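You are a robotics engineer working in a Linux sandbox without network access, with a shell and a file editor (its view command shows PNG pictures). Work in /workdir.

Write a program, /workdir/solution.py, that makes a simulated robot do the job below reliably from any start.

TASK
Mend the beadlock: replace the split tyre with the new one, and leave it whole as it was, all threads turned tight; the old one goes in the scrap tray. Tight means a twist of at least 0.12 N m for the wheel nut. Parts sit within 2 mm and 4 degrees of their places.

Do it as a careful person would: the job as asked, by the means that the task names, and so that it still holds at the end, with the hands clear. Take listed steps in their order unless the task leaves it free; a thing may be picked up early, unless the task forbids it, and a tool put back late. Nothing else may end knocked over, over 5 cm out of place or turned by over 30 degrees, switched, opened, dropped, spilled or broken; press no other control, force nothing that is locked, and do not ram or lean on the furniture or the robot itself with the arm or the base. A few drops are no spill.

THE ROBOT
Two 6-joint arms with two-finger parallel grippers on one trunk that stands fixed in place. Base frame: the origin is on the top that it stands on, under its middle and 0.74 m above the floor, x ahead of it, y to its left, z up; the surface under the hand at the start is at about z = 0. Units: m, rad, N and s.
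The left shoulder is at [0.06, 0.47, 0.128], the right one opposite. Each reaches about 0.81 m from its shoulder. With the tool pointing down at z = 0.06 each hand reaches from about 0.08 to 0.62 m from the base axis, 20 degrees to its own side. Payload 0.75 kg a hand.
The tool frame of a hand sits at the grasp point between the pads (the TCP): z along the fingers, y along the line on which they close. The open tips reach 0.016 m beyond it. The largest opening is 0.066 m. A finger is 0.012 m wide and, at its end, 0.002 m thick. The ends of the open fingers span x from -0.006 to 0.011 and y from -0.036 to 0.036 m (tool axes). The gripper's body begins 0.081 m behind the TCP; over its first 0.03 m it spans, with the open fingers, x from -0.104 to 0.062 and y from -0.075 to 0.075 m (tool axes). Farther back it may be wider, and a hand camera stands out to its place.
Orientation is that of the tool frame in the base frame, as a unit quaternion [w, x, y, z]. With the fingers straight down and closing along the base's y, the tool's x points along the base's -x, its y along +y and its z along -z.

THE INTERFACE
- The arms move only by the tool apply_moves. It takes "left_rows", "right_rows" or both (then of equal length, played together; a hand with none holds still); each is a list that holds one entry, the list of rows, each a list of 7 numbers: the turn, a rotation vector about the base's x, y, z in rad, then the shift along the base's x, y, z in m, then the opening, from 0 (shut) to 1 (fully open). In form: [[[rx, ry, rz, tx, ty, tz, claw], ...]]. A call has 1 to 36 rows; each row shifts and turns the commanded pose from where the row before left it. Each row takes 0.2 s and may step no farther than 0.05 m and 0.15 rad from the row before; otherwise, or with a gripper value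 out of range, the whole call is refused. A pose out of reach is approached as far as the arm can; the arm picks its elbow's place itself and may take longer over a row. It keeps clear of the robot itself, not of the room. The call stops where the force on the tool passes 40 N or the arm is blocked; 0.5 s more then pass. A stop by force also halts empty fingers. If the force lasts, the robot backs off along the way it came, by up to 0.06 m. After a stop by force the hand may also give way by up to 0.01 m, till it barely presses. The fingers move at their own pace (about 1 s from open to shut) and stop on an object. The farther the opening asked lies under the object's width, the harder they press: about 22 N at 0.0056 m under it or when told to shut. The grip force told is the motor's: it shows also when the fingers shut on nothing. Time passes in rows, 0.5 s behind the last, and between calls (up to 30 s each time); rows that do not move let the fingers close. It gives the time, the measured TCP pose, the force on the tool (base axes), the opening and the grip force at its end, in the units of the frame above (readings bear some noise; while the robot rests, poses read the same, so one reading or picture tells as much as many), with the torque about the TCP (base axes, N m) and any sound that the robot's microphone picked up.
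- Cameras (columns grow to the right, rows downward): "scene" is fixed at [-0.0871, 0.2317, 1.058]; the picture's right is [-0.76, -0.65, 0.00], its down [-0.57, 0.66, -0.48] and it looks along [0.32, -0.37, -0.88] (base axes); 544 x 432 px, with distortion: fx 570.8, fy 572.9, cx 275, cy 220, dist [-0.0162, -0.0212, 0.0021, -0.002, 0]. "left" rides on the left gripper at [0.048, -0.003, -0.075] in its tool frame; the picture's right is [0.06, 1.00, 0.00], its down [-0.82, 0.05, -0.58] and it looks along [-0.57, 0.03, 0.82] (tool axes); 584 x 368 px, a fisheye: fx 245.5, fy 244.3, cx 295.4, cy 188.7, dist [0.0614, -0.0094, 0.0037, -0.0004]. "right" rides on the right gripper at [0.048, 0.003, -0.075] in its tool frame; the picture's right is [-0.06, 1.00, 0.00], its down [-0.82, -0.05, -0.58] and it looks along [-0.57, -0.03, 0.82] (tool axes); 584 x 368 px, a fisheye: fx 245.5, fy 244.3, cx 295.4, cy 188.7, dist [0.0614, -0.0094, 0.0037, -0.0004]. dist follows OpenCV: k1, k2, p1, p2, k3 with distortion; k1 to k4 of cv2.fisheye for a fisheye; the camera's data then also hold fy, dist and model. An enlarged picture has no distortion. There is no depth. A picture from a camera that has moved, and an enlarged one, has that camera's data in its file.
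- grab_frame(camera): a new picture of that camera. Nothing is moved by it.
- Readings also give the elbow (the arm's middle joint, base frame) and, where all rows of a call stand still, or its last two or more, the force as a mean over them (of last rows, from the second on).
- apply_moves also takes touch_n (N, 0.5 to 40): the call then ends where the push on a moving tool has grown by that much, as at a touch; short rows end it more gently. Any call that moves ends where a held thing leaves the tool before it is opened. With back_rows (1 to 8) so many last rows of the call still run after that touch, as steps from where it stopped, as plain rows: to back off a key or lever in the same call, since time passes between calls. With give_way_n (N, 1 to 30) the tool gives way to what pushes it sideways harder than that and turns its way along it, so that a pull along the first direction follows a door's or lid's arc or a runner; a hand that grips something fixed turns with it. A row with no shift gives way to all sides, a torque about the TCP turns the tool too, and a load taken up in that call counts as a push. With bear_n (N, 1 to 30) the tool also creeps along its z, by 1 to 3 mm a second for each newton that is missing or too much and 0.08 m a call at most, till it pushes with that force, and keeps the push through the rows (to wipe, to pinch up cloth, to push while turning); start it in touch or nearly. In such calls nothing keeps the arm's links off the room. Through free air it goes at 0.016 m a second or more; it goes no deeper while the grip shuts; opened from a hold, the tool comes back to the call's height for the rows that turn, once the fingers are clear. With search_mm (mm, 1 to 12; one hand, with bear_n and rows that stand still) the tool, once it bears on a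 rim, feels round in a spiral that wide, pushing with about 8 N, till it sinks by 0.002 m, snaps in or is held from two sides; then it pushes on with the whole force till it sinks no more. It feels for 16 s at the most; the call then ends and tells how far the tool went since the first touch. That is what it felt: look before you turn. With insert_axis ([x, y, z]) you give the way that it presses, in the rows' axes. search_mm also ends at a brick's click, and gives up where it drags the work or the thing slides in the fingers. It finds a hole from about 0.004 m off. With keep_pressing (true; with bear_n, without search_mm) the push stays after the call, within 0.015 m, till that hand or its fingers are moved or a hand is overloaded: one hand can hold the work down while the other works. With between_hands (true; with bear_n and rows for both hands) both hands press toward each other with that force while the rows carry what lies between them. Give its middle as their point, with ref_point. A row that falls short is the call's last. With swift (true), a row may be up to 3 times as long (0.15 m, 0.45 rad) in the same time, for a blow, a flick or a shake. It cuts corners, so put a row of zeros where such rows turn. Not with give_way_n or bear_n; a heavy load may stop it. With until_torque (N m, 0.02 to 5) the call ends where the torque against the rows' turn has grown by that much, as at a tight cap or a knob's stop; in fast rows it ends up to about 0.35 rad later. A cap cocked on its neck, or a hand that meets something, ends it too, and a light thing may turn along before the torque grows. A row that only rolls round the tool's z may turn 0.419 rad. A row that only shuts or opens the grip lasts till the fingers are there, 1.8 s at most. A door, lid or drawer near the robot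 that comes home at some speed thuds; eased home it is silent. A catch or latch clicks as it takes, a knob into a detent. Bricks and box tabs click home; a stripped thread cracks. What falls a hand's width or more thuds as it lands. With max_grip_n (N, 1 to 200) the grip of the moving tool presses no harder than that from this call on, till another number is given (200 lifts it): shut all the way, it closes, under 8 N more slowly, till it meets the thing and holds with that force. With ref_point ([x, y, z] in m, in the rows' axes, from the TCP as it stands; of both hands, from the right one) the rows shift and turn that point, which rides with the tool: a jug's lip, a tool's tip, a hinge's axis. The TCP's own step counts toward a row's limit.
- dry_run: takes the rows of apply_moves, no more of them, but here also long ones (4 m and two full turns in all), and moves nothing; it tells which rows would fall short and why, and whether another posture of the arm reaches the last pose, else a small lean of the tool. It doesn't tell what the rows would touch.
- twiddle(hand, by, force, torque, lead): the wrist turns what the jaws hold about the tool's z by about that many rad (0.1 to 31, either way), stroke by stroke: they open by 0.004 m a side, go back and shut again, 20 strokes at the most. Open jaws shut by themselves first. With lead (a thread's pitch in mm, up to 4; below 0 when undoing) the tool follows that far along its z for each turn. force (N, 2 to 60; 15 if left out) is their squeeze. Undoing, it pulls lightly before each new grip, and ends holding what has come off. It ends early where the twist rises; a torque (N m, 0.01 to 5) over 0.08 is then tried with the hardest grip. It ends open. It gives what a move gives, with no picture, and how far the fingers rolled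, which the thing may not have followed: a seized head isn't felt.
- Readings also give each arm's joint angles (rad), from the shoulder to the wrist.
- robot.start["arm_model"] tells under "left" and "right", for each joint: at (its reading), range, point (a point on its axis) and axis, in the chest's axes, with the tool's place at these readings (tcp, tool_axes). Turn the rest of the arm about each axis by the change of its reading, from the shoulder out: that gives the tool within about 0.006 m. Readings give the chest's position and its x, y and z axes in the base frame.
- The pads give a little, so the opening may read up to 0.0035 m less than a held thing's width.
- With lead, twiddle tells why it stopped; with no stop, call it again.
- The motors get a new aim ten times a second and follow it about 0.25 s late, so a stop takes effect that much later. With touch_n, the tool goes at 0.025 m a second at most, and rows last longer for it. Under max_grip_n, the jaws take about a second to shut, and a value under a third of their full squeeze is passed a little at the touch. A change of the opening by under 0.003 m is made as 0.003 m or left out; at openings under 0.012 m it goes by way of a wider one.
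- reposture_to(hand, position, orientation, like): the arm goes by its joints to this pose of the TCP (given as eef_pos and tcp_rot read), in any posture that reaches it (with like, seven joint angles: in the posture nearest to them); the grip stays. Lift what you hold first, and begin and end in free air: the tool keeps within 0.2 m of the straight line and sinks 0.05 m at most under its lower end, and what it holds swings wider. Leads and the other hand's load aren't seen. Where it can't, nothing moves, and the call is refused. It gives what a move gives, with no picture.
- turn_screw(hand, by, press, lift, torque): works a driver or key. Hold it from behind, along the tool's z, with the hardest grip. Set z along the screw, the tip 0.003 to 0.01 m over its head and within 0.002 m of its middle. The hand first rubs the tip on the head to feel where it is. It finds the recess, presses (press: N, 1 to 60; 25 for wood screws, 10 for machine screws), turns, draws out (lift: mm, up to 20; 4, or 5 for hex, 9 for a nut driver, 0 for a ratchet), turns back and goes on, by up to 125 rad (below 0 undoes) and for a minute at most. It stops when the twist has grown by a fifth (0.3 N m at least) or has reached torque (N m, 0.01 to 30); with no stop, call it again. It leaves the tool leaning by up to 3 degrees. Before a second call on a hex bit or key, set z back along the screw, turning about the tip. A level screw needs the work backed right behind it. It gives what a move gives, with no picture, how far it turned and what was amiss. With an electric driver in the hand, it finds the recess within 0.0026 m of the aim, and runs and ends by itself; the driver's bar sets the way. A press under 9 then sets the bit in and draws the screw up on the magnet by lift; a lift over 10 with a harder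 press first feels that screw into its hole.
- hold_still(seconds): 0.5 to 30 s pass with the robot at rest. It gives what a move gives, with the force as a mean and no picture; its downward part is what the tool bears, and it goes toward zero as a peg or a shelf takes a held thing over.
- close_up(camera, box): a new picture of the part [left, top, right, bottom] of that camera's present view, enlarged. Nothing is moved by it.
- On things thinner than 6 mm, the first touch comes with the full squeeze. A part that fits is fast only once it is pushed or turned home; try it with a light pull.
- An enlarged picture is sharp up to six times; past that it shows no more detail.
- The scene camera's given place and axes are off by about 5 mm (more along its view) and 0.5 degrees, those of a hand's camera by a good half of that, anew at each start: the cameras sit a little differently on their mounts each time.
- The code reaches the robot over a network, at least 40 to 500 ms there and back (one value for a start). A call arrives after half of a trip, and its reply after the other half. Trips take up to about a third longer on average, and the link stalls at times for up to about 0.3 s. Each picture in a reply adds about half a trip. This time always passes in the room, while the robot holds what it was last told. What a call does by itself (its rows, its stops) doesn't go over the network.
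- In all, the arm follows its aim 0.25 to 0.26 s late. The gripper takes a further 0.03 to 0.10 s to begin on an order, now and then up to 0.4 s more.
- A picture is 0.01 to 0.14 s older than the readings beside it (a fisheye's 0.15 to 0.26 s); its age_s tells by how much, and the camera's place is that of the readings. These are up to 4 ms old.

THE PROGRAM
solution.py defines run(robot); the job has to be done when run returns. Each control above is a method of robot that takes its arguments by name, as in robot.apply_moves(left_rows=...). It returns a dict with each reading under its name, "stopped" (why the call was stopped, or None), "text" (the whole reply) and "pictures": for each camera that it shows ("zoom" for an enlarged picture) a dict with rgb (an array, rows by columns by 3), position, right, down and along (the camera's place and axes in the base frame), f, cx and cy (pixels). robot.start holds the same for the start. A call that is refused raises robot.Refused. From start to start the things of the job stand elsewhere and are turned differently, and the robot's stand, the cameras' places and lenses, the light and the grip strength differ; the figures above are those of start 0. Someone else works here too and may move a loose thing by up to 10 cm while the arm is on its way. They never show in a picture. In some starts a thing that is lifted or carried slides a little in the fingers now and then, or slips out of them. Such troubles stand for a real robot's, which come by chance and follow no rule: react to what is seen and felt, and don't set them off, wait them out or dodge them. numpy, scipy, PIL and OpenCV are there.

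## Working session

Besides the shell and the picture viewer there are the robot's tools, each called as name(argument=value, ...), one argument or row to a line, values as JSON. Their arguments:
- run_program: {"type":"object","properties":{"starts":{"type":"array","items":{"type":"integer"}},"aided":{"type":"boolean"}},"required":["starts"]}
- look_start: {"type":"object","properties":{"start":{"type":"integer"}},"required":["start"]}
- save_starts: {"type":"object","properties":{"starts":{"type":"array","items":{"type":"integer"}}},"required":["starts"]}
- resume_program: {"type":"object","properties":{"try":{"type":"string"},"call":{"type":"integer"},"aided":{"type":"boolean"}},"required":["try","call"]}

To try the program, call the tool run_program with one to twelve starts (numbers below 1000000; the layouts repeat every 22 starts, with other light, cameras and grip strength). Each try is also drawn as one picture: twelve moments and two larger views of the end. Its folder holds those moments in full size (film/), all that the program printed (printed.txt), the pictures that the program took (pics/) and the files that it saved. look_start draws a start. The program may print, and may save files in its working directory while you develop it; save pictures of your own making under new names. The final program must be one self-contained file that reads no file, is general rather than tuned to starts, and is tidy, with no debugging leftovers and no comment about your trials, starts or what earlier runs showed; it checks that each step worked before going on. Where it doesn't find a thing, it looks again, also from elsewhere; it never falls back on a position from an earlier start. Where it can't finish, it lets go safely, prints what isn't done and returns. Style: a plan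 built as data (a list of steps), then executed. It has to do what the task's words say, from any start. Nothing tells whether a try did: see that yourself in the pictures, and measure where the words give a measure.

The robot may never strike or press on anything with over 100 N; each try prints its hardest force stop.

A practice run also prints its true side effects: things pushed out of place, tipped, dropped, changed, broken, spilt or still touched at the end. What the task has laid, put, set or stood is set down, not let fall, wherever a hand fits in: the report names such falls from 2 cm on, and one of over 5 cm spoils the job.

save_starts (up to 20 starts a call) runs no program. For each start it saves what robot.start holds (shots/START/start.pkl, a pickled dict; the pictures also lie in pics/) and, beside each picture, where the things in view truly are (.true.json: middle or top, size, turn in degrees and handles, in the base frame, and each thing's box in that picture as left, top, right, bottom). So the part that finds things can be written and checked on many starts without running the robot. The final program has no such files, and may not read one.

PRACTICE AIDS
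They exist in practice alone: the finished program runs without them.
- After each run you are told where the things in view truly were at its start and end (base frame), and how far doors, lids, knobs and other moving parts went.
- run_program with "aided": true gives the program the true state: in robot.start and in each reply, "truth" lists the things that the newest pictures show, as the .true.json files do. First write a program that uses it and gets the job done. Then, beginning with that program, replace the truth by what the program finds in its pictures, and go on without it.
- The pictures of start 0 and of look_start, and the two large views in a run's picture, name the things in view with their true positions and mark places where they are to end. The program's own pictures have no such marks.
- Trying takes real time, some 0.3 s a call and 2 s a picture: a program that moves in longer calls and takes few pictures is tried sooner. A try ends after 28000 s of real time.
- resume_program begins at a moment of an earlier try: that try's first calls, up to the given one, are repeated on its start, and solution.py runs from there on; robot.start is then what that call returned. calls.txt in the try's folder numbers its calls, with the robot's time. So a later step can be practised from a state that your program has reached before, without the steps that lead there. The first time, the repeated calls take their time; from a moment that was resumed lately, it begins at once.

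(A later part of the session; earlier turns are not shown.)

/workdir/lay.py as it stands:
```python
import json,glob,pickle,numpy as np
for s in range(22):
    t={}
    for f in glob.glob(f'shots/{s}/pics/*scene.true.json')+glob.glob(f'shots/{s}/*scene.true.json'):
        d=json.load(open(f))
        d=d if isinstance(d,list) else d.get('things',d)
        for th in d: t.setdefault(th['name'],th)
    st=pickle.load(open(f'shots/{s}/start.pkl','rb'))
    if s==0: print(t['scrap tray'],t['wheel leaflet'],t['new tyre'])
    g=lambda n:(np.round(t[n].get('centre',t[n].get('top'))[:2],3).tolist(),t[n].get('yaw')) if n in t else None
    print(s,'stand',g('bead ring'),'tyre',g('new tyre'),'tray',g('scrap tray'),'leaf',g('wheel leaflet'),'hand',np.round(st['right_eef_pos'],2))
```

```bash
cd /workdir; cat src/50_things.py src/55_table.py
```

```text
# ---------------------------------------------------------------- the things (sizes in mm)

class Thing:
    """A thing's bulk as tubes (inner and outer radius, foot, top), and its look from above."""

    def __init__(self, name, tubes, colour=None, size=None, level=None):
        self.name, self.tubes, self.colour = name, np.array(tubes, float).reshape(-1, 4) * MM, colour
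        self.radius, self.height = self.tubes[:, [1, 3]].max(axis=0, initial=0)
        self.size = np.array(size) * MM if size else np.full(2, 2 * self.radius)
        self.level = level * MM if level else self.height / 2

    def hides(self, pose, points, eye, margin):
        """Which points the thing hides from the eye."""
        points, eye = apply(inverse(pose), points), apply(inverse(pose), eye)
        ray = eye - points
        rise = np.where(np.abs(ray[:, 2]) > 1e-9, ray[:, 2], 1e-9)
        nearest = -(points[:, :2] * ray[:, :2]).sum(axis=1) / ((ray[:, :2] ** 2).sum(axis=1) + 1e-12)
        covered = np.zeros(len(points), bool)
        for inner, outer, foot, top in self.tubes:
            ends = np.clip((np.array([[foot + 0.3 * MM], [top - 0.3 * MM]]) - points[:, 2]) / rise, 0, 1)
            enter, leave = ends.min(axis=0), ends.max(axis=0)
            radii = [norm(points[:, :2] + ray[:, :2] * t[:, None]) for t in (enter, leave, nearest.clip(enter, leave))]
            covered |= (leave > enter) & (radii[2] < outer + margin) & (np.maximum(*radii[:2]) > inner - margin)
        return covered

    def cloud(self):
        """Points on the thing's outside."""
        return np.concatenate([around(24) * outer + UP * z for _, outer, foot, top in self.tubes
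                               for z in np.linspace(foot, top, int((top - foot) / 0.012) + 2)])


class Part(Thing):
    """A part of the wheel.

    On the stand its foot lies at `seat`; it starts onto the drum or stud at `entry`, if lined up
    within `play`. The fingers, opened to `opening`, take it with their tips `tips` over its foot and
    with its axis `inset` toward the camera, where the pads are; they then read `width`.
    """

    def __init__(self, name, tubes, colour, rims, seat, entry, play, opening, tips, inset, width, level=None):
        super().__init__(name, tubes, colour, level=level)
        self.rims = rims
        self.seat, self.entry, self.play = np.array([seat, entry, play]) * MM
        self.opening, self.tips, self.inset, self.width = np.array([opening, tips, inset, width]) * MM

    def edges(self, eye):
        return [rim(eye, *spec) for spec in self.rims]


NUT = Part("wheel nut", [(4.3, 9, 0, 4), (4.3, 14, 4, 14.5)], "red",
           [([(14.05, 4), (14.05, 14.1)], "red"), ([(4.36, 14.5)], "red", "any", 0.5, -1)],
           seat=87, entry=98.7, play=0.5, opening=44, tips=2, inset=1, width=26.7)
FACE = Part("wheel face", [(18.6, 24.4, 0, 4), (4.5, 10, 0, 14)], "white",
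            [([(24.3, 0), (24.45, 4)], "white"), ([(9.95, 14)], "white grey", "any", 0.3),
             ([(4.45, 14)], "white grey", "any", 0.3, -1)],
            seat=73, entry=98.7, play=0.5, opening=36, tips=6, inset=3, width=18.6, level=4)
RING = Part("bead ring", [(21.9, 26, 0.7, 8)], "orange",
            [([(26.05, 0.7), (26.05, 7.3)], "orange"), ([(21.85, 1.2), (21.85, 6.8)], "orange", None, 1, -1)],
            seat=65, entry=70.5, play=0.6, opening=66, tips=1.8, inset=3.5, width=50.5)
NEW_TYRE = Part("new tyre", [(22.3, 28.5, 0, 26)], "black yellow",
                [([(24.8, 26)], "yellow"), ([(23.55, 26)], "yellow", None, 1, -1)],
                seat=39, entry=70.5, play=0.8, opening=66, tips=12, inset=2.5, width=56.1)
OLD_TYRE = Part("split tyre", [(22.3, 28.3, 0, 26)], "grey",
                [([(28.3, 2.2), (28.3, 23.8)], "grey", "-grey"), ([(22.3, 25.2)], "grey", "any", 0.5, -1)],
                seat=39, entry=70.5, play=0.8, opening=66, tips=12, inset=2.5, width=56.1)


class Stand(Thing):
    """The tyre stand, known by its blue plate; `whole` adds the edges of the wheel as it is found."""

    def __init__(self, whole=False):
        wheel = [(0, 28.3, 41, 63), (0, 26, 65, 73), (0, 24.4, 73, 77), (0, 14, 91, 101.5)]
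        super().__init__("tyre stand", [(0, 12, 8, 36), (0, 25, 36, 39), (0, 21, 39, 70.5), (0, 4, 70.5, 98.7)]
                         + wheel * whole, "blue", (76, 110), 4)
        self.whole = whole

    def edges(self, eye):
        groups = border(eye, (37.9, 55), [(0, 0), (0, 7.3)], "blue", "wood")
        groups += [rim(eye, [(3.9, 8)], "-blue", "blue", 0.4, centre=np.array([x, y, 0]) * MM)
                   for x in (-28.25, 28.25) for y in (-45.35, 45.35)]
        if self.whole:
            groups += [rim(eye, [(r, z + part.seat / MM) for r, z in part.rims[0][0]], part.colour)
                       for part in (RING, FACE, NUT)]
        return groups

    def cloud(self):
        corners = [(x, y, 0.008) for x in (-0.038, 0, 0.038) for y in np.linspace(-0.055, 0.055, 7)]
        return np.r_[super().cloud(), corners]


class Tray(Thing):
    FLOOR = 4 * MM

    def __init__(self):
        super().__init__("scrap tray", [], "red", (100, 120), 18)
        self.radius, self.height = 78 * MM, 30 * MM

    def edges(self, eye):
        return border(eye, (50, 60), [(-3, 1), (0, 29)], "red", "wood")

    def cloud(self):
        along = np.linspace(-1, 1, 13)
        return np.array([(*(self.size / 2 * p), self.height) for t in along for s in (-1, 1) for p in ((t, s), (s, t))])


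class Fingers(Thing):
    """The outline of the open fingers' ends, in the tool's frame."""
    LINES = [((8.96, 3.25, 14.55), (13.34, 15.03, -9.45), (1, 0, 0)),
             ((7.5, -0.1, 16), (0, -0.1, 16), (0, -1, 0)),
             ((-1.42, 0.08, 14.55), (-10.34, 2.62, -9.45), (-1, 0, 0))]

    def __init__(self, width):
        super().__init__("fingers", [])
        self.width = width

    def edges(self, eye):
        lines = [np.array(line) * MM * (1, side, 1) + np.outer((1, 1, 0), (0, side * self.width / 2, 0))
                 for line in self.LINES for side in (1, -1)]
        return [Edges(np.linspace(start, end, 16), outward / MM, "black", along=(end - start) / norm(end - start))
                for start, end, outward in lines]


STAND, WHOLE_WHEEL, TRAY = Stand(), Stand(whole=True), Tray()
POST = Thing("post", [(0, 58, 0, 20), (0, 45, 20, 400)])
ARM_FOOT = Thing("arm's foot", [(0, 100, 0, 30), (0, 62, 30, 190)])


def spoke_angle(picture, pose, bodies):
    """Which way the face's six spokes point, to a sixth of a turn."""
    ways = around(180)
    points = apply(pose, ways * 16.5 * MM + UP * 4 * MM)
    seen = picture.in_sight(points, bodies) & ~FACE.hides(pose, points, picture.pose[:3, 3], 0)
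    red, blue, light = picture.tones(picture.sample(picture.project(points[seen])[None])[0])
    whiteness = light + np.minimum(blue - red, 0.5)
    wave = np.exp(6j * (np.arctan2(ways[seen, 1], ways[seen, 0]) + turn_of(pose)))
    return np.angle((whiteness - whiteness.mean()) @ wave) / 6


# ---------------------------------------------------------------- the table

class Table:
    """A map of the top, made of wide pictures laid flat on it: where it is bare, and where the leaflet stands."""
    CELL = 2 * MM
    CELLS = np.stack(np.meshgrid(np.arange(-0.02, 0.54, CELL), np.arange(-0.56, 0.14, CELL), 0.0), axis=-1)[:, :, 0]
    LEAFLET_HEIGHT, LEAFLET_SLOPE = 0.265, 0.366

    def __init__(self):
        self.bare = np.zeros(self.CELLS.shape[:2], bool)
        self.leaflet_foot = np.full(len(self.CELLS), np.inf)

    def flatten(self, picture, level, bodies):
        """The tones of the cells at that height, and which of them are in sight."""
        cells = self.CELLS + UP * level
        seen = picture.in_sight(cells.reshape(-1, 3), bodies, 2 * MM).reshape(cells.shape[:2])
        return picture.tones(picture.sample(picture.project(cells))), seen

    @staticmethod
    def patches(mask, operation, size):
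        mask = cv2.morphologyEx(mask.astype(np.uint8), operation, np.ones((size, size), np.uint8))
        return cv2.findContours(mask, cv2.RETR_EXTERNAL, cv2.CHAIN_APPROX_SIMPLE)[0]

    def update(self, picture, bodies=()):
        tones, seen = self.flatten(picture, 0, bodies)
        wood = cv2.medianBlur((likeness("wood", tones) > 0.5).astype(np.uint8), 3)
        self.bare = np.where(seen, wood > 0, self.bare)
        paper = np.zeros(seen.shape, np.uint8)
        for patch in self.patches((likeness("white", tones) > 0.5) & seen, cv2.MORPH_OPEN, 3):
            if max(cv2.minAreaRect(patch)[1]) * self.CELL > 0.13:
                cv2.fillConvexPoly(paper, cv2.convexHull(patch), 1)
        self.leaflet_foot = np.minimum(self.leaflet_foot, np.where(paper, self.CELLS[..., 0], np.inf).min(axis=1))

    def leaflet(self):
        """Points on the leaflet's slanting face."""
        rows = np.flatnonzero(np.isfinite(self.leaflet_foot))[::4]
        return np.array([(self.leaflet_foot[row] + self.LEAFLET_SLOPE * z, self.CELLS[row, 0, 1], z)
                         for row in rows for z in np.linspace(0, self.LEAFLET_HEIGHT, 23)]).reshape(-1, 3)

    def candidates(self, picture, thing, bodies=()):
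        """Poses of the patches of the thing's colour and size in front of the leaflet, the likeliest first."""
        tones, seen = self.flatten(picture, thing.level, bodies)
        seen &= self.CELLS[..., 0] < minimum_filter1d(self.leaflet_foot, 15)[:, None]
        found = []
        for patch in self.patches((likeness(thing.colour, tones) > 0.5) & seen, cv2.MORPH_CLOSE, 3):
            middle, sides, angle = cv2.minAreaRect(patch)
            misfit = norm(np.log((np.sort(sides) + 1) * self.CELL / thing.size))
            turn = wrap(angle * DEG + (sides[0] > sides[1]) * np.pi / 2, np.pi)
            if misfit < 0.5:
                found.append((misfit, frame(self.CELLS[0, 0] + np.r_[middle, 0] * self.CELL, (0, 0, turn))))
        return [pose for _, pose in sorted(found, key=lambda entry: entry[0])]

    def room(self):
        """For each cell, how far the top is known to be bare all round it."""
        return cv2.distanceTransform(np.pad(self.bare, 1).astype(np.uint8), cv2.DIST_L2, 5)[1:-1, 1:-1] * self.CELL
```

```bash
cd /workdir; cat src/60_eye.py; cat dev_log.py
```

```text
# ---------------------------------------------------------------- the hand camera

class Eye:
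    """The right hand's camera. It calibrates its mount and the arm's joints on the tyre stand."""

    def __init__(self, robot, arm):
        self.robot, self.arm = robot, arm
        self.wide = Picture(robot.start["pictures"]["right"])
        self.mount = self.told_mount = inverse(arm.pose) @ self.wide.pose
        self.zero, self.cast = np.zeros(6), np.zeros(3)
        self.sightings, self.fingertips = [], []

    def adopt(self, data):
        arm, picture = self.arm, Picture(data)
        arm.zero = self.zero
        arm.q = picture.joints = arm.chain.solve(picture.pose @ inverse(self.told_mount), arm.q)
        picture.tool, picture.width = arm.pose, arm.width
        picture.pose, picture.cast = arm.pose @ self.mount, self.cast
        return picture

    def frame(self):
        return self.adopt(self.robot.grab_frame(camera="right")["pictures"]["right"])

    def zoom(self, points, margin=8):
        """An enlarged picture that holds these world points."""
        self.wide.pose = self.arm.pose @ self.mount
        size = np.array(self.wide.rgb.shape[1::-1])
        pixels = np.clip(self.wide.project(points), 0, size)
        low, high = pixels.min(axis=0), pixels.max(axis=0)
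        half = np.clip((high - low).max() / 2 + margin, 45, 140)
        middle = np.clip((low + high) / 2, half, size - half)
        box = [int(v) for v in np.r_[middle - half, middle + half]]
        return self.adopt(self.robot.close_up(camera="right", box=box)["pictures"]["zoom"])

    def learn_wood(self):
        """Take the commonest colour under the camera as the wooden top's."""
        picture = self.frame()
        cells = Table.CELLS[::3, ::3]
        tones = picture.tones(picture.sample(picture.project(cells)))
        near = picture.in_sight(cells.reshape(-1, 3)).reshape(cells.shape[:2]) & (norm(cells - picture.tool[:3, 3]) < 0.37)
        self.cast = self.cast + np.median(tones[:, near], axis=1)

    def sight_fingers(self):
        """Note where the camera sees the middle between the open fingertips."""
        tool, fingers = self.arm.pose, Fingers(self.arm.width)
        picture = self.zoom(apply(tool, np.concatenate([edges.points for edges in fingers.edges(None)])), 15)
        picture.tool = None
        fit = fit_shape(picture, fingers, tool, (3, 3, 3, 0.3, 0.3, 0.3), 8 * MM)
        if fit.share > 0.7:
            self.fingertips.append(apply(inverse(picture.pose) @ fit.pose, TIPS))

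    def sight_stand(self, picture, seen):
        """Add a sighting of the stand and refit joints and mount; returns the stand's pose."""
        self.sightings.append((picture.joints, inverse(picture.pose) @ seen))
        spread = np.r_[np.array([1.2, 1, 1, 3, 3, 4]) * DEG, [2.5 * MM] * 3, [0.25 * DEG] * 3, 1, 1, 1]
        hub = frame((0, 0, 70 * MM))

        def unpack(x):
            return x[:6], self.told_mount @ frame(x[6:9], x[9:12]), frame((x[12], x[13], 0), (0, 0, x[14]))

        def misses(x):
            zero, mount, stand = unpack(x)
            errors = [offset(stand @ hub, self.arm.chain.pose(q + zero) @ mount @ relative @ hub)
                      for q, relative in self.sightings]
            tips = [(apply(mount, point) - TIPS) / (0.4 * MM) for point in self.fingertips]
            return np.r_[np.ravel(errors / np.repeat([0.7 * MM, 0.12 * DEG], 3)), np.ravel(tips), x / spread]

        start = np.r_[self.zero, np.zeros(6), seen[:2, 3], turn_of(seen)]
        self.zero, self.mount, stand = unpack(least_squares(misses, start, x_scale=np.minimum(spread, 0.02)).x)
        self.arm.zero = self.zero
        return stand

    def take_fix(self, picture, stand, bodies):
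        """Correct the hand's pose, till the next picture, by where this one shows the stand's plate."""
        fit = fit_shape(picture, STAND, stand, (1, 1, 1, 0.08, 0.08, 0.3), 4 * MM, bodies)
        if fit:
            picture.tool = stand @ inverse(fit.pose) @ picture.tool
            picture.pose = picture.tool @ self.mount
            self.arm.zero = self.arm.chain.solve(picture.tool, self.arm.q + self.zero) - self.arm.q


# ---- development only: record every call
import pickle as _pickle, time as _time, sys as _sys, traceback as _tb, copy as _copy
np.set_printoptions(precision=4, suppress=True, linewidth=220)
class Recorder:
    def __init__(s, robot):
        s._r = robot; s.start = robot.start; s.Refused = robot.Refused; s.log = [('start', {}, robot.start)]; s.last_truth = robot.start.get('truth'); s.t = robot.start['time']; s.calls = 0
    def __getattr__(s, name):
        fn = getattr(s._r, name)
        def call(**kw):
            r = fn(**kw); s.calls += 1; s.t = r.get('time', s.t); s.last_truth = r.get('truth', s.last_truth)
            k = dict(r)
            if k.get('pictures'): k['pictures'] = {n: dict(p, rgb=cv2.imencode('.png', p['rgb'])[1]) for n, p in k['pictures'].items()}
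            s.log.append((name, kw, k))
            if r.get('stopped'): print('   !! call', s.calls, 'stopped:', r['stopped'])
            if r.get('sound'): print('   !! call', s.calls, 'sound:', r['sound'])
            return r
        return call
    def note(s, tag, **kw): s.log.append(('note', dict(tag=tag, **kw), {}))
    def save(s): _pickle.dump(s.log, open('log.pkl', 'wb'))
    def truth(s, name):
        for th in s.last_truth or []:
            if th['name'].endswith(name) and 'centre' in th: return th
    def n(s): return s.calls
_THINGS = lambda: {t.name: t for t in (NUT, FACE, RING, NEW_TYRE, OLD_TYRE, STAND, TRAY, POST, ARM_FOOT)}
def _state(job):
    a, e = job.arm, job.eye
    d = {k: v for k, v in job.__dict__.items() if k not in ('arm', 'eye', 'table', 'picture', 'places', 'held')}
    return _copy.deepcopy(dict(job=d, places={t.name: p for t, p in job.places.items()}, held=job.held and job.held.name, table=job.table.__dict__,
        arm={k: v for k, v in a.__dict__.items() if k not in ('robot', 'chain', 'reply')}, eye={k: v for k, v in e.__dict__.items() if k not in ('robot', 'arm', 'wide')}))
def _spy(rec):
    g = globals(); adopt, fit0, attempt0, turn0 = Eye.adopt, fit_shape, attempt, Job.turn_nut
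    def adopt1(self, data):
        p = adopt(self, data); rec.note('pic', n=rec.calls, pose=p.pose, tool=p.tool, width=p.width, cast=p.cast, joints=p.joints); rec.last_stand = None; return p
    def fit1(picture, thing, guess, doubt, reach, bodies=(), start=None):
        f = fit0(picture, thing, guess, doubt, reach, bodies, start)
        name = 'whole' if thing is WHOLE_WHEEL else thing.name
        rec.note('fit', n=rec.calls, pose=picture.pose, tool=picture.tool, thing=name, guess=guess, doubt=doubt, reach=reach, bodies=[(t.name, p) for t, p in bodies], fit=f.pose, count=f.count, share=f.share)
        if thing is STAND: rec.last_stand = f; rec.stand = guess; return f
        line = '  %4d %-10s n%3d %.2f at %s d%s tilt %.1f' % (rec.calls, name[:10], f.count, f.share, (f.pose[:3, 3] / MM).round(1), (offset(guess, f.pose)[:3] / MM).round(1), lean(f.pose) / DEG)
        if picture.tool is not None: line += ' hand %s w%.1f' % (((inverse(picture.tool) @ f.pose)[:3, 3] / MM).round(1), picture.width / MM)
        s = rec.last_stand
        if s is not None: line += ' | fix %.2f rel %s' % (s.share, ((f.pose[:3, 3] - rec.stand[:3, 3]) / MM).round(1))
        t = rec.truth(name)
        if t: line += ' | true %s y%s t%s' % ((np.array(t['centre']) / MM - (0, 0, thing.height / 2 / MM)).round(0), t.get('yaw'), t.get('tilt'))
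        print('  ' + ' '.join(line.split()).replace('[ ', '[').replace(' ]', ']')); return f
    def attempt1(job, title, *a):
        print('==', title, 'call', rec.calls, 't %.0f' % rec.t); rec.note('step', title=title, n=rec.calls, state=_state(job)); return attempt0(job, title, *a)
    def turn1(self, turn):
        t = turn0(self, turn); print('       turn %.2f q6 %.2f lag %.4f T %.2f w %.1f F %s' % (turn, self.arm.q[5], self.arm.aim[5] - self.arm.q[5], t, self.arm.width / MM, self.arm.reply['right_force'])); return t
    Eye.adopt, g['fit_shape'], g['attempt'], Job.turn_nut = adopt1, fit1, attempt1, turn1
def _resume(rec):
    now = rec.start; rec.start = SAVED['start']; rec.note('origin', start=SAVED['start']); st = SAVED['state']; init = Job.__init__
    def init1(job, robot):
        init(job, robot); T = _THINGS(); job.__dict__.update(st['job']); job.places = {T[n]: p for n, p in st['places'].items()}; job.held = T.get(st['held'])
        job.table.__dict__.update(st['table']); job.arm.__dict__.update(st['arm']); job.eye.__dict__.update(st['eye'])
    Job.__init__ = init1; rec.calls = SAVED['n']
    PLAN[:] = PLAN[[p[0] for p in PLAN].index(SAVED['title']):]
_run = globals().get('experiment', run)
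def run(robot):
    rec = Recorder(robot); out = _sys.stdout; f = open('out.txt', 'w', buffering=1); _sys.stdout = f; _spy(rec)
    if 'SAVED' in globals(): _resume(rec)
    t0 = _time.process_time()
    try: _run(rec)
    except Exception: _tb.print_exc(file=f); _tb.print_exc(file=out)
    finally:
        print('cpu %.0f s' % (_time.process_time() - t0)); _sys.stdout = out; f.close(); rec.save()
        print('\n'.join(l.rstrip()[:160] for l in open('out.txt') if not l.startswith(('  ', '==')) or l.startswith('   !!')))
```

```bash
cd /workdir; cat src/70_job.py
```

```text
# ---------------------------------------------------------------- the job

HOVER, TRAVEL, OVER_LEAFLET, VANTAGE = 0.075, 0.145, 0.21, 0.30
VANTAGE_POINTS = [(0.13, -0.24, 0), (0.28, -0.2, 0), (0.22, -0.38, 0), (0.22, -0.05, 0),
                  (0.28, -0.3, 1.6), (0.28, -0.1, -1.4), (0.28, -0.24, 3.0)]
CALIBRATION_VIEWS = [((0, 0, 0.2), 0), ((0, 0, 0.16), -1.4), ((-0.05, 0.06, 0.16), 0), ((-0.05, -0.06, 0.16), 0),
                     ((0, 0, 0.16), 1.4), ((0, 0, 0.15), 3.0), ((0, 0, 0.14), 0)]
PRESS = 2.5 * MM
PITCH, WRIST_END = 1.25 * MM, 2.6
TIGHT, WANTED_TWIST = 0.12, 0.18

# How far a thing may be from where it is expected: mm along and degrees about x, y and z; and mm to search.
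LYING = (6, 6, 3, 1, 1, 5), 12 * MM
IN_HAND = (3, 1, 3, 1, 4, 1), 7 * MM
UPRIGHT = (1.5, 1.5, 4, 0.5, 0.5, 1), 6 * MM


class Setback(Exception):
    """A step has gone wrong in a way that another go may mend."""


def require(condition, trouble):
    if not condition:
        raise Setback(trouble)


class Job:
    """The steps of the work, and what is known of the things: their `places`, and the `held` part's `grasp`."""

    def __init__(self, robot):
        self.arm = Arm(robot)
        self.eye = Eye(robot, self.arm)
        self.table = Table()
        self.shoulder = self.arm.chain.points[0] * (1, 1, 0)
        self.places = {POST: frame(), ARM_FOOT: frame(self.shoulder)}
        self.picture = self.held = self.grasp = None
        self.spokes_found = self.spokes_held = None

    # ------------------------------------------------------------ where things are

    def pose_of(self, thing):
        return self.arm.pose @ self.grasp if thing is self.held else self.places[thing]

    def spot_of(self, thing):
        return self.pose_of(thing)[:3, 3]

    def on_axis(self, height):
        return self.spot_of(STAND) + UP * height

    def off_axis(self, spot):
        return norm((spot - self.spot_of(STAND))[:2])

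    def mounted(self, thing):
        return self.off_axis(self.spot_of(thing)) < 3 * MM

    def seated(self, part):
        return norm(self.spot_of(part) - self.on_axis(part.seat)) < 2.2 * MM and lean(self.pose_of(part)) < 3 * DEG

    def bodies(self, besides=None):
        """The things that may hide others, with their poses."""
        return [(thing, self.pose_of(thing)) for thing in self.places if thing not in (besides, POST, ARM_FOOT)]

    # ------------------------------------------------------------ moving

    def go(self, *targets, **options):
        stopped = self.arm.move(*targets, **options)
        require(not stopped, stopped)

    def rise(self, height, speed=0.06):
        here = self.arm.pose
        if here[2, 3] < height - 2 * MM:
            self.go(shifted(here, UP * (height - here[2, 3])), speed=speed)

    def travel(self, target):
        """Up, across and down, over the stand and clear of the leaflet."""
        here = self.arm.pose
        step = offset(here, target)
        if norm(step[:2]) < 8 * MM and norm(step[3:]) < 0.2:
            return self.go(target)
        level, leaflet = max(TRAVEL, here[2, 3], target[2, 3]), self.table.leaflet()
        across = [moved(shifted(here, UP * (level - here[2, 3])), step * share * (1, 1, 0, 1, 1, 1))
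                  for share in np.linspace(0, 1, 7)]
        if min(clearance(pose, OPEN_WIDTH, leaflet) for pose in across) < 10 * MM:
            level = max(level, OVER_LEAFLET)
        return self.go(*(shifted(pose, UP * (level - pose[2, 3])) for pose in (here, target)), target)

    def bearing(self, spot):
        """The arm's direction to a spot; the last joint then stands at this less the hand's yaw."""
        return np.arctan2(*(spot - self.shoulder)[1::-1])

    def heading(self, spot, part):
        """The yaw, nearest to straight ahead, at which the hand has room to take the part there; and that room."""
        clouds = [apply(pose, thing.cloud()) for thing, pose in self.places.items() if thing is not part]
        cloud = np.concatenate(clouds + [self.table.leaflet()])
        cloud = cloud[norm(cloud[:, :2] - spot[:2]) > 32 * MM]
        yaws = [yaw for yaw in np.arange(-11, 13) * 15 * DEG if abs(wrap(self.bearing(spot) - yaw)) < 2.8]
        rooms = [clearance(hand_down(spot + TIPS + UP * part.tips, yaw), part.opening, cloud) for yaw in yaws]
        return max(zip(yaws, rooms), key=lambda entry: min(entry[1], 18 * MM) - 2 * MM * abs(entry[0]))

    def hover_level(self, spot):
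        return TRAVEL if self.off_axis(spot) < 75 * MM else HOVER

    def bringing(self, spot, yaw):
        """The hand's pose that stands the held part on the spot."""
        tool = frame(spot, (0, 0, yaw)) @ inverse(self.grasp)
        if lean(tool) < 2 * DEG:
            tool = hand_down((0, 0, 0), yaw)
        return shifted(tool, spot - apply(tool, self.grasp[:3, 3]))

    # ------------------------------------------------------------ looking

    def see(self, thing, doubt, reach):
        """Fit a thing about its known pose in an enlarged picture; keeps the pose if it fits, and tells so."""
        over_stand = self.off_axis(self.spot_of(thing)) < 30 * MM
        shown = [thing, STAND] if over_stand else [thing]
        self.picture = self.eye.zoom(np.concatenate([apply(self.pose_of(t), t.cloud()) for t in shown]), 8 + 1500 * reach)
        if over_stand:
            self.eye.take_fix(self.picture, self.places[STAND], self.bodies(STAND))
        fit = fit_shape(self.picture, thing, self.pose_of(thing), doubt, reach, self.bodies(thing))
        if fit:
            self.places[thing] = fit.pose
            if thing is self.held:
                self.grasp = inverse(self.arm.pose) @ fit.pose
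        return bool(fit)

    def map_table(self):
        """A wide picture, put into the table's map; and the bodies that hide the table in it."""
        picture = self.eye.frame()
        bodies = [(WHOLE_WHEEL if thing is STAND else thing, pose) for thing, pose in self.bodies()
                  if thing in (STAND, self.held)]
        self.table.update(picture, bodies)
        return picture, bodies

    def search(self, thing, near=None):
        """Go from one vantage point to the next, and yield every likely pose of the thing."""
        points = VANTAGE_POINTS
        if near is not None:
            points = sorted(points, key=lambda point: norm(near[:2, 3] - point[:2]) + abs(point[2]))
        for x, y, yaw in points:
            self.travel(hand_down((x, y, VANTAGE), yaw))
            picture, bodies = self.map_table()
            yield from self.table.candidates(picture, thing, bodies)

    def locate(self, thing):
        """Hover over the thing and measure it: at its last place, or wherever it has got to."""
        last = self.places.get(thing)
        for guess in chain([] if last is None else [last], self.search(thing, last)):
            spot = guess[:3, 3]
            yaw, room = self.heading(spot, self.held or thing)
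            if room > 2 * MM or thing is TRAY:
                self.places[thing] = frame(spot, (0, 0, turn_of(guess)))
                self.travel(hand_down((*spot[:2], TRAVEL if thing is TRAY else self.hover_level(spot)), yaw))
                if self.see(thing, *(UPRIGHT if self.mounted(thing) else LYING)):
                    return yaw
            self.places.pop(thing, None)
        raise Setback(f"the {thing.name} isn't to be seen")

    def check_hold(self):
        """See how the held part lies in the fingers."""
        require(self.arm.width > self.held.width - 5 * MM, f"the {self.held.name} has slipped out")
        require(self.see(self.held, *IN_HAND), f"the {self.held.name} isn't in the fingers as it was taken")

    # ------------------------------------------------------------ handling

    def shut_on(self, part):
        require(abs(self.arm.grip(0) - part.width) < 2.5 * MM, f"the fingers missed the {part.name}")

    def take_up(self, part):
        """Count the part between the shut fingers as held, and lift it."""
        tool, spot = self.arm.pose, self.spot_of(part)
        self.held, self.grasp = part, inverse(tool) @ frame(spot, (0, 0, yaw_of(tool)))
        self.grasp[1, 3] = 0
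        self.rise(self.hover_level(spot), speed=0.04)

    def gripping(self, part, yaw):
        """The hand's pose for taking the part."""
        spot = self.on_axis(part.seat) if self.seated(part) else self.spot_of(part)
        return hand_down(spot + TIPS + UP * part.tips, yaw) @ frame((-part.inset, 0, 0))

    def fetch(self, part):
        """Take the part from wherever it lies, and lift it."""
        if self.held is not part:
            self.arm.grip(part.opening)
            yaw = self.locate(part)
            if part is NUT and self.mounted(NUT):
                return self.unscrew()
            if part is FACE:
                spokes = spoke_angle(self.picture, self.places[FACE], self.bodies(FACE))
                self.spokes_found = spokes if self.spokes_found is None else self.spokes_found
                self.spokes_held = spokes - yaw
            target = self.gripping(part, yaw)
            self.go(shifted(target, UP * (self.arm.pose[2, 3] - target[2, 3])), shifted(target, UP * MM), speed=0.06)
            for _ in range(3):
                self.arm.settle(self.gripping(part, yaw), 0.6 * MM, 3)
                require(self.see(part, *UPRIGHT), f"the {part.name} isn't between the fingers")
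                if norm(offset(self.arm.pose, self.gripping(part, yaw))[:3]) < 1.1 * MM:
                    break
            self.shut_on(part)
            self.take_up(part)
        return self.check_hold()

    def let_go(self, spot):
        """Open the fingers round the part that now stands on the spot, and draw them up and off it."""
        part, self.held = self.held, None
        self.places[part] = frame(spot)
        self.arm.grip(part.opening)
        self.rise(self.hover_level(spot))

    def set_down(self, spot, yaw):
        self.check_hold()
        self.go(self.bringing(spot + UP * 8 * MM, yaw), speed=0.06)
        self.go(self.bringing(spot - UP * PRESS, yaw), speed=0.02, learn=False)
        self.let_go(spot)

    def free_spots(self):
        """Bare spots of the table within easy reach, the roomy ones near the stand first."""
        cells, room = Table.CELLS, self.table.room()
        for thing, pose in self.places.items():
            if thing is not self.held:
                room = np.minimum(room, norm((cells - pose[:3, 3])[..., :2]) - thing.radius)
        reach = norm(cells - self.shoulder)
        cost = norm(cells - self.spot_of(STAND)) + 4 * np.maximum(65 * MM - room, 0) + np.maximum(0.25 - reach, 0)
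        good = ((room > 42 * MM) & (reach > 0.17) & (reach < 0.52))[::5, ::5]
        return cells[::5, ::5][good][np.argsort(cost[::5, ::5][good])]

    def park(self):
        """Stand the held part on a bare spot of the table."""
        for _ in range(4):
            roomy = ((spot, *self.heading(spot, self.held)) for spot in self.free_spots()[:80])
            spot = next((spot for spot, yaw, room in roomy if yaw == 0 and room > 15 * MM), None)
            require(spot is not None, "no bare spot on the table")
            self.travel(hand_down((*spot[:2], HOVER), 0))
            self.map_table()
            if self.table.room()[tuple(np.round((spot - Table.CELLS[0, 0])[1::-1] / Table.CELL).astype(int))] > 36 * MM:
                return self.set_down(spot, 0)
        raise Setback("no spot on the table stays bare")

    # ------------------------------------------------------------ the nut's thread

    def nut_height(self):
        require(self.see(NUT, *UPRIGHT) and self.off_axis(self.spot_of(NUT)) < 5 * MM, "the nut isn't on the stud")
        return self.spot_of(NUT)[2]

    def take_nut(self, wrist):
        """Wind the open hand back to that wrist angle and grip the nut on the stud; returns the nut's height."""
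        arm = self.arm
        arm.grip(NUT.opening)
        require(not arm.roll(wrist - arm.aim[5]), "the hand met something")
        for _ in range(3):
            height = self.nut_height()
            tips = height + (-2 * MM if height < NUT.seat + 3 * MM else NUT.tips)
            target = hand_down(self.on_axis(tips) + TIPS, yaw_of(arm.pose))
            if norm(offset(arm.pose, target)[:3]) < 10 * MM:
                break
            self.go(target, speed=0.05)
        arm.settle(target, 0.5 * MM, 4)
        self.shut_on(NUT)
        return height

    def turn_nut(self, turn):
        """Turn the gripped nut along its thread; returns the twist that the wrist reads."""
        stopped = self.arm.roll(turn, -turn / (2 * np.pi) * PITCH)
        require(not stopped, stopped)
        return self.arm.reply["right_ft_torque"][2]

    def over_nut(self, wrist):
        spot = self.on_axis(TRAVEL)
        self.travel(hand_down(spot, self.bearing(spot) - wrist))

    # ------------------------------------------------------------ the steps

    def calibrate(self):
        """Find the stand, and calibrate the arm and the camera on it."""
        self.travel(hand_down((*VANTAGE_POINTS[0][:2], VANTAGE), 0))
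        self.eye.learn_wood()
        self.eye.sight_fingers()
        for stand in self.search(STAND):
            fits = 0
            for shift, yaw in CALIBRATION_VIEWS:
                self.go(hand_down(stand[:3, 3] + shift, yaw))
                if not fits:
                    self.eye.sight_fingers()
                    stand = min(self.table.candidates(self.eye.frame(), STAND) or [stand],
                                key=lambda pose: norm(pose[:3, 3] - stand[:3, 3]))
                picture = self.eye.zoom(apply(stand, WHOLE_WHEEL.cloud()), 20)
                fit = fit_shape(picture, WHOLE_WHEEL, stand, (15, 15, 15, 4, 4, 6), 15 * MM if fits < 3 else 8 * MM)
                if fit:
                    stand, fits = self.eye.sight_stand(picture, fit.pose), fits + 1
                elif not fits:
                    break
            if fits >= 5:
                self.places[STAND] = stand
                self.places.update({part: frame(self.on_axis(part.seat)) for part in (OLD_TYRE, RING, FACE, NUT)})
                return
        raise Setback("the tyre stand isn't to be seen")

    def survey(self):
        """Map the table with the calibrated camera, and note where the new tyre and the tray lie."""
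        self.table = Table()
        for count, (x, y, yaw) in enumerate(VANTAGE_POINTS):
            if count >= 4 and NEW_TYRE in self.places and TRAY in self.places:
                return
            self.travel(hand_down((x, y, VANTAGE), yaw))
            picture, bodies = self.map_table()
            for thing in (NEW_TYRE, TRAY):
                for pose in self.table.candidates(picture, thing, bodies)[:1]:
                    self.places.setdefault(thing, pose)
        require(NEW_TYRE in self.places and TRAY in self.places, "the new tyre or the tray isn't to be seen")

    def unscrew(self):
        """Turn the nut up the stud, stroke by stroke, till it comes along when the hand lifts."""
        if not self.held and NUT in self.places and self.mounted(NUT):
            self.over_nut(WRIST_END)
            for _ in range(16):
                height = self.take_nut(WRIST_END)
                self.turn_nut(-2 * WRIST_END)
                if height > NUT.seat + 5.5 * MM:
                    height = self.nut_height()
                    self.rise(self.arm.pose[2, 3] + 5 * MM, speed=0.02)
                    if self.nut_height() > height + 2.5 * MM:
                        self.take_up(NUT)
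                        break
            require(self.held, "the wheel nut doesn't come off")
        return self.fetch(NUT)

    def set_aside(self, part):
        self.fetch(part)
        self.park()
        self.locate(part)

    def scrap(self, part):
        """Stand the part in the middle of the tray."""
        self.fetch(part)
        self.locate(TRAY)
        spot = self.spot_of(TRAY) * (1, 1, 0) + UP * Tray.FLOOR
        yaw = self.heading(spot, part)[0]
        self.travel(hand_down((*spot[:2], HOVER + TRAY.height), yaw))
        self.set_down(spot, yaw)
        self.locate(part)
        inside = apply(inverse(self.places[TRAY]), self.spot_of(part))
        require((np.abs(inside[:2]) < TRAY.size / 2 - part.radius).all(), f"the {part.name} isn't in the tray")

    def start_on(self, part, yaw):
        """Line the held part up just over the drum or the stud, and lower it a little; tells if it went on."""
        over = self.on_axis(part.entry + 3 * MM)
        self.go(self.bringing(over, yaw), speed=0.04)
        for _ in range(5):
            self.arm.settle(self.bringing(over, yaw), 0.3 * MM, 3)
            self.check_hold()
            if self.off_axis(self.spot_of(part)) < part.play:
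                break
        self.go(self.bringing(self.on_axis(part.entry - 4 * MM), yaw), speed=0.02, learn=False)
        return self.see(part, *UPRIGHT) and self.spot_of(part)[2] < part.entry - 1.5 * MM

    def mount(self, part):
        """Put the part on the drum or the stud; the nut comes to rest on the thread's start."""
        self.fetch(part)
        yaw = self.heading(self.on_axis(part.seat), part)[0]
        if part is FACE:
            yaw += wrap(self.spokes_found - self.spokes_held - yaw, 60 * DEG)
        self.travel(self.bringing(self.on_axis(STAND.height + 14 * MM), yaw))
        self.check_hold()
        require(any(self.start_on(part, yaw) for _ in range(4)), f"the {part.name} doesn't go on")
        rest = self.on_axis(part.entry - 4 * MM if part is NUT else part.seat)
        self.go(self.bringing(rest - UP * PRESS, yaw), speed=0.02, learn=False)
        self.let_go(rest)
        self.locate(part)
        require(norm(self.spot_of(part) - rest) < 2.2 * MM, f"the {part.name} isn't on its seat")

    def tighten(self):
        """Run the nut down, then turn it in short steps till the twist stands well over the least asked."""
        self.over_nut(-WRIST_END)
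        idle, twist, pushes = [], 0.0, 0
        for _ in range(24):
            if self.take_nut(-WRIST_END) > NUT.seat + 1.6 * MM:
                idle += [self.turn_nut(WRIST_END / 2) for _ in range(4)]
                continue
            twists, twist = [], 0.0
            while self.arm.aim[5] < WRIST_END and twist < WANTED_TWIST and sum(t > 0.08 for t in twists) < 7:
                twists.append(self.turn_nut(0.25) - np.median(idle or [0.04]))
                twist = sum(twists[-3:]) / 3
            pushes += twist > 0.08
            if twist >= WANTED_TWIST or pushes >= 5:
                break
        self.arm.grip(NUT.opening)
        self.rise(TRAVEL)
        require(abs(self.nut_height() - NUT.seat) < 1.5 * MM, "the wheel nut isn't down on the face")
        require(twist > TIGHT + 0.015, "the wheel nut isn't tight")

    def withdraw(self):
        self.arm.grip(OPEN_WIDTH)
        self.travel(hand_down((*VANTAGE_POINTS[0][:2], VANTAGE), 0))

    def recover(self):
        """After a setback: keep what is still in the fingers, else open them; and come up."""
        if self.held and self.arm.width < self.held.width - 5 * MM:
            self.places[self.held], self.held = frame((*self.arm.pose[:2, 3], 0)), None
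        if not self.held:
            self.arm.grip(min(OPEN_WIDTH, self.arm.width + 18 * MM))
        self.arm.move(shifted(self.arm.pose, UP * max(0.0, TRAVEL - self.arm.pose[2, 3])), speed=0.05)


PLAN = [
    ("find the stand", Job.calibrate),
    ("find the new tyre and the tray", Job.survey),
    ("unscrew the wheel nut", Job.unscrew),
    ("set the nut aside", Job.set_aside, NUT),
    ("set the face aside", Job.set_aside, FACE),
    ("set the bead ring aside", Job.set_aside, RING),
    ("put the split tyre in the scrap tray", Job.scrap, OLD_TYRE),
    ("put on the new tyre", Job.mount, NEW_TYRE),
    ("put on the bead ring", Job.mount, RING),
    ("put on the face", Job.mount, FACE),
    ("put on the nut", Job.mount, NUT),
    ("turn the nut tight", Job.tighten),
]
GOES = 5


def attempt(job, title, step, *things):
    """Run a step till it has worked, a few times at the most."""
    for _ in range(GOES):
        try:
            step(job, *things)
            return True
        except Setback as trouble:
            print(f"{title}: {trouble}")
            job.recover()
    return False


def run(robot):
    job = Job(robot)
    left = list(PLAN)
    while left and attempt(job, *left[0]):
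        left.pop(0)
    if job.held:
        attempt(job, "set down what is held", Job.park)
    attempt(job, "withdraw", Job.withdraw)
    print("Not done: " + "; ".join(title for title, *_ in left) if left else "The beadlock is mended.")
```

```bash
cd /workdir; cat core.py; cat mapview.py; cat dev_resume.py; cat show.py; python3 lay.py
```

```text
import glob, pickle
for _f in sorted(glob.glob('/workdir/src/[0-8]*.py')): exec(compile(open(_f).read(),_f,'exec'))
np.set_printoptions(precision=4, suppress=True, linewidth=220)
def load(run):
    log=pickle.load(open(f'/workdir/runs/{run}/log.pkl','rb'))
    return log
def unpack(p):
    return p if p['rgb'].ndim==3 else dict(p,rgb=cv2.imdecode(p['rgb'],1))
THINGS={t.name:t for t in (NUT,FACE,RING,NEW_TYRE,OLD_TYRE,STAND,TRAY,POST,ARM_FOOT)}; THINGS['whole']=WHOLE_WHEEL
def pictures(run,only=None):
    """{call: picture} with .fits, .truth, .step"""
    out={}; last=None; step=''
    for name,kw,r in load(run):
        if name in('close_up','grab_frame'): last=(name,list(r['pictures'].values())[0],r.get('truth'))
        if name!='note': continue
        if kw['tag']=='step': step=kw['title']
        if kw['tag']=='pic' and (only is None or only(kw['n'],step)):
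            p=Picture(unpack(last[1])); p.kind=last[0]; p.truth=last[2]; p.fits=[]; p.step=step; p.n=kw['n']; out[kw['n']]=p
            for k in ('pose','tool','width','cast','joints'): setattr(p,k,kw[k])
        if kw['tag']=='fit' and kw['n'] in out:
            out[kw['n']].fits.append(dict(kw,thing=THINGS.get(kw['thing']) or Fingers(out[kw['n']].width),bodies=[(THINGS[n],q) for n,q in kw['bodies']]))
    return out
class Fake:
    def __init__(s,start): s.start=start
# python3 mapview.py "step" RUN...
from devview import *
import sys
def job_at(run,title):
    log=load(run); st=[kw for nm,kw,r in log if nm=='note' and kw['tag']=='step' and title in kw['title']][0]['state']
    start=log[0][2]; o=[kw for nm,kw,r in log if nm=='note' and kw['tag']=='origin']
    job=Job(Fake(o[0]['start'] if o else start)); job.__dict__.update(st['job']); job.places={THINGS[n]:p for n,p in st['places'].items()}; job.held=THINGS.get(st['held'])
    job.table.__dict__.update(st['table']); job.arm.__dict__.update(st['arm']); job.eye.__dict__.update(st['eye']); return job
def px(p): return tuple(((np.array(p[:2])-Table.CELLS[0,0,:2])/Table.CELL).round().astype(int).tolist())
def mapim(job):
    im=np.zeros((*job.table.bare.shape,3),np.uint8); im[job.table.bare]=(150,120,70); room=job.table.room(); im[room>42*MM]=(90,170,70)
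    for r,x in enumerate(job.table.leaflet_foot):
        if np.isfinite(x): im[r,int((x+0.02)/0.002)]=(255,0,255)
    for t,p in job.places.items(): cv2.circle(im,px(p[:3,3]),int(t.radius/Table.CELL),(255,255,255),1)
    return im
if __name__=='__main__':
    sheet([cv2.resize(mapim(job_at(r,sys.argv[1]))[::-1],None,fx=1.2,fy=1.2) for r in sys.argv[2:]],6,labels=[r.split('start')[1] for r in sys.argv[2:]])
# python3 dev_resume.py RUN "step title" > tmp/saved.py : the job's state at the start of that step, for resume_program
import sys, pickle, base64, zlib
log=pickle.load(open(f'/workdir/runs/{sys.argv[1]}/log.pkl','rb'))
best=[kw for name,kw,r in log if name=='note' and kw['tag']=='step' and sys.argv[2] in kw['title']][0]
start=log[0][2]
o=[kw for nm,kw,r in log if nm=='note' and kw['tag']=='origin']
if o: start=o[0]['start']
start=dict(start); start['pictures']={'right':dict(start['pictures']['right'],rgb=start['pictures']['right']['rgb']*0)}
blob=base64.b85encode(zlib.compress(pickle.dumps(dict(start=start,**best))))
print('import pickle as _p, base64 as _b, zlib as _z\nSAVED=_p.loads(_z.decompress(_b.b85decode(%r)))'%blob)
print('resume at call',best['n'],best['title'],file=sys.stderr)
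# python3 show.py RUN cols call call ...   (a-b for ranges; prefix 'r' for raw)
from devview import *
import sys
want=[]; raw='raw' in sys.argv
for a in sys.argv[3:]:
    if a=='raw': continue
    lo,_,hi=a.partition('-'); want+=range(int(lo),int(hi or lo)+1)
ps=pictures(sys.argv[1],lambda n,s:n in want); ims=[]
for n,p in ps.items():
    im=np.ascontiguousarray(p.rgb.copy())
    if not raw:
        for f in p.fits: p.pose,p.tool=f['pose'],f['tool']; im=draw(p,f['thing'],f['fit'],f['bodies'],im)
    ims.append(im)
sheet(ims,int(sys.argv[2]),labels=list(ps))
{'name': 'scrap tray', 'top': [0.226, -0.016, 0.004], 'size': [0.114, 0.094], 'yaw': -92.0} {'name': 'wheel leaflet', 'centre': [0.602, -0.112, 0.133], 'size': [0.42, 0.193, 0.265], 'yaw': -92.0, 'tilt': 0, 'foot_top_z': [0.0, 0.265], 'box': [-2, 18, 237, 260]} {'name': 'new tyre', 'centre': [0.179, -0.24, 0.013], 'size': [0.057, 0.057, 0.026], 'yaw': -150.0, 'tilt': 0, 'foot_top_z': [0.0, 0.026], 'box': [312, 226, 340, 255]}
0 stand ([0.347, -0.15], -90.0) tyre ([0.179, -0.24], -150.0) tray ([0.226, -0.016], -92.0) leaf ([0.602, -0.112], -92.0) hand [ 0.3  -0.29  0.33]
1 stand ([0.297, -0.2], -90.0) tyre ([0.403, -0.096], 144.0) tray ([0.219, -0.021], -119.0) leaf ([0.582, -0.205], -90.0) hand [ 0.37 -0.39  0.29]
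2 stand ([0.347, -0.15], -90.0) tyre ([0.293, -0.037], -173.0) tray ([0.345, -0.325], -121.0) leaf ([0.59, -0.204], -101.0) hand [ 0.35 -0.36  0.26]
3 stand ([0.347, -0.15], -90.0) tyre ([0.396, -0.335], -3.0) tray ([0.253, -0.02], -74.0) leaf ([0.581, -0.168], -89.0) hand [ 0.32 -0.32  0.31]
4 stand ([0.247, -0.35], -90.0) tyre ([0.137, -0.279], 42.0) tray ([0.279, -0.128], -112.0) leaf ([0.449, -0.448], -94.0) hand [ 0.36 -0.38  0.3 ]
5 stand ([0.247, -0.2], -90.0) tyre ([0.315, -0.347], 38.0) tray ([0.311, -0.06], -119.0) leaf ([0.513, -0.249], -88.0) hand [ 0.28 -0.37  0.29]
6 stand ([0.247, -0.25], -90.0) tyre ([0.173, -0.377], -80.0) tray ([0.236, -0.077], -116.0) leaf ([0.457, -0.357], -82.0) hand [ 0.27 -0.42  0.29]
7 stand ([0.247, -0.2], -90.0) tyre ([0.126, -0.258], -153.0) tray ([0.189, 0.011], -88.0) leaf ([0.475, -0.311], -85.0) hand [ 0.34 -0.44  0.34]
8 stand ([0.197, -0.25], -90.0) tyre ([0.298, -0.266], -75.0) tray ([0.27, -0.045], -84.0) leaf ([0.46, -0.248], -89.0) hand [ 0.29 -0.37  0.29]
9 stand ([0.247, -0.2], -90.0) tyre ([0.237, -0.319], -6.0) tray ([0.26, -0.029], -97.0) leaf ([0.468, -0.297], -89.0) hand [ 0.33 -0.39  0.28]
10 stand ([0.247, -0.2], -90.0) tyre ([0.244, -0.313], 40.0) tray ([0.209, -0.028], -101.0) leaf ([0.434, -0.193], -92.0) hand [ 0.28 -0.31  0.34]
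11 stand ([0.347, -0.3], -90.0) tyre ([0.251, -0.26], -92.0) tray ([0.289, -0.118], -80.0) leaf ([0.545, -0.202], -84.0) hand [ 0.33 -0.37  0.3 ]
12 stand ([0.247, -0.2], -90.0) tyre ([0.229, -0.116], 167.0) tray ([0.166, 0.0], -95.0) leaf ([0.432, -0.24], -88.0) hand [ 0.33 -0.44  0.33]
13 stand ([0.347, -0.2], -90.0) tyre ([0.333, -0.334], -164.0) tray ([0.339, -0.039], -96.0) leaf None hand [ 0.29 -0.43  0.37]
14 stand ([0.197, -0.3], -90.0) tyre ([0.113, -0.281], 146.0) tray ([0.176, -0.11], -115.0) leaf ([0.411, -0.161], -83.0) hand [ 0.34 -0.44  0.26]
15 stand ([0.347, -0.2], -90.0) tyre ([0.209, -0.178], -12.0) tray ([0.319, -0.037], -58.0) leaf None hand [ 0.24 -0.34  0.38]
16 stand ([0.347, -0.2], -90.0) tyre ([0.352, -0.323], 139.0) tray ([0.237, -0.107], -91.0) leaf ([0.575, -0.146], -81.0) hand [ 0.39 -0.41  0.29]
17 stand ([0.347, -0.3], -90.0) tyre ([0.203, -0.33], -8.0) tray ([0.257, -0.125], -125.0) leaf None hand [ 0.32 -0.46  0.33]
18 stand ([0.197, -0.25], -90.0) tyre ([0.081, -0.323], -30.0) tray ([0.154, -0.073], -90.0) leaf ([0.417, -0.313], -102.0) hand [ 0.28 -0.31  0.34]
19 stand ([0.347, -0.25], -90.0) tyre ([0.402, -0.348], 49.0) tray ([0.268, -0.07], -122.0) leaf None hand [ 0.33 -0.46  0.29]
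20 stand ([0.197, -0.25], -90.0) tyre ([0.151, -0.351], -137.0) tray ([0.133, -0.11], -65.0) leaf ([0.442, -0.254], -101.0) hand [ 0.27 -0.37  0.3 ]
21 stand ([0.247, -0.25], -90.0) tyre ([0.248, -0.364], 105.0) tray ([0.133, -0.101], -72.0) leaf ([0.495, -0.307], -88.0) hand [ 0.29 -0.39  0.28]
```

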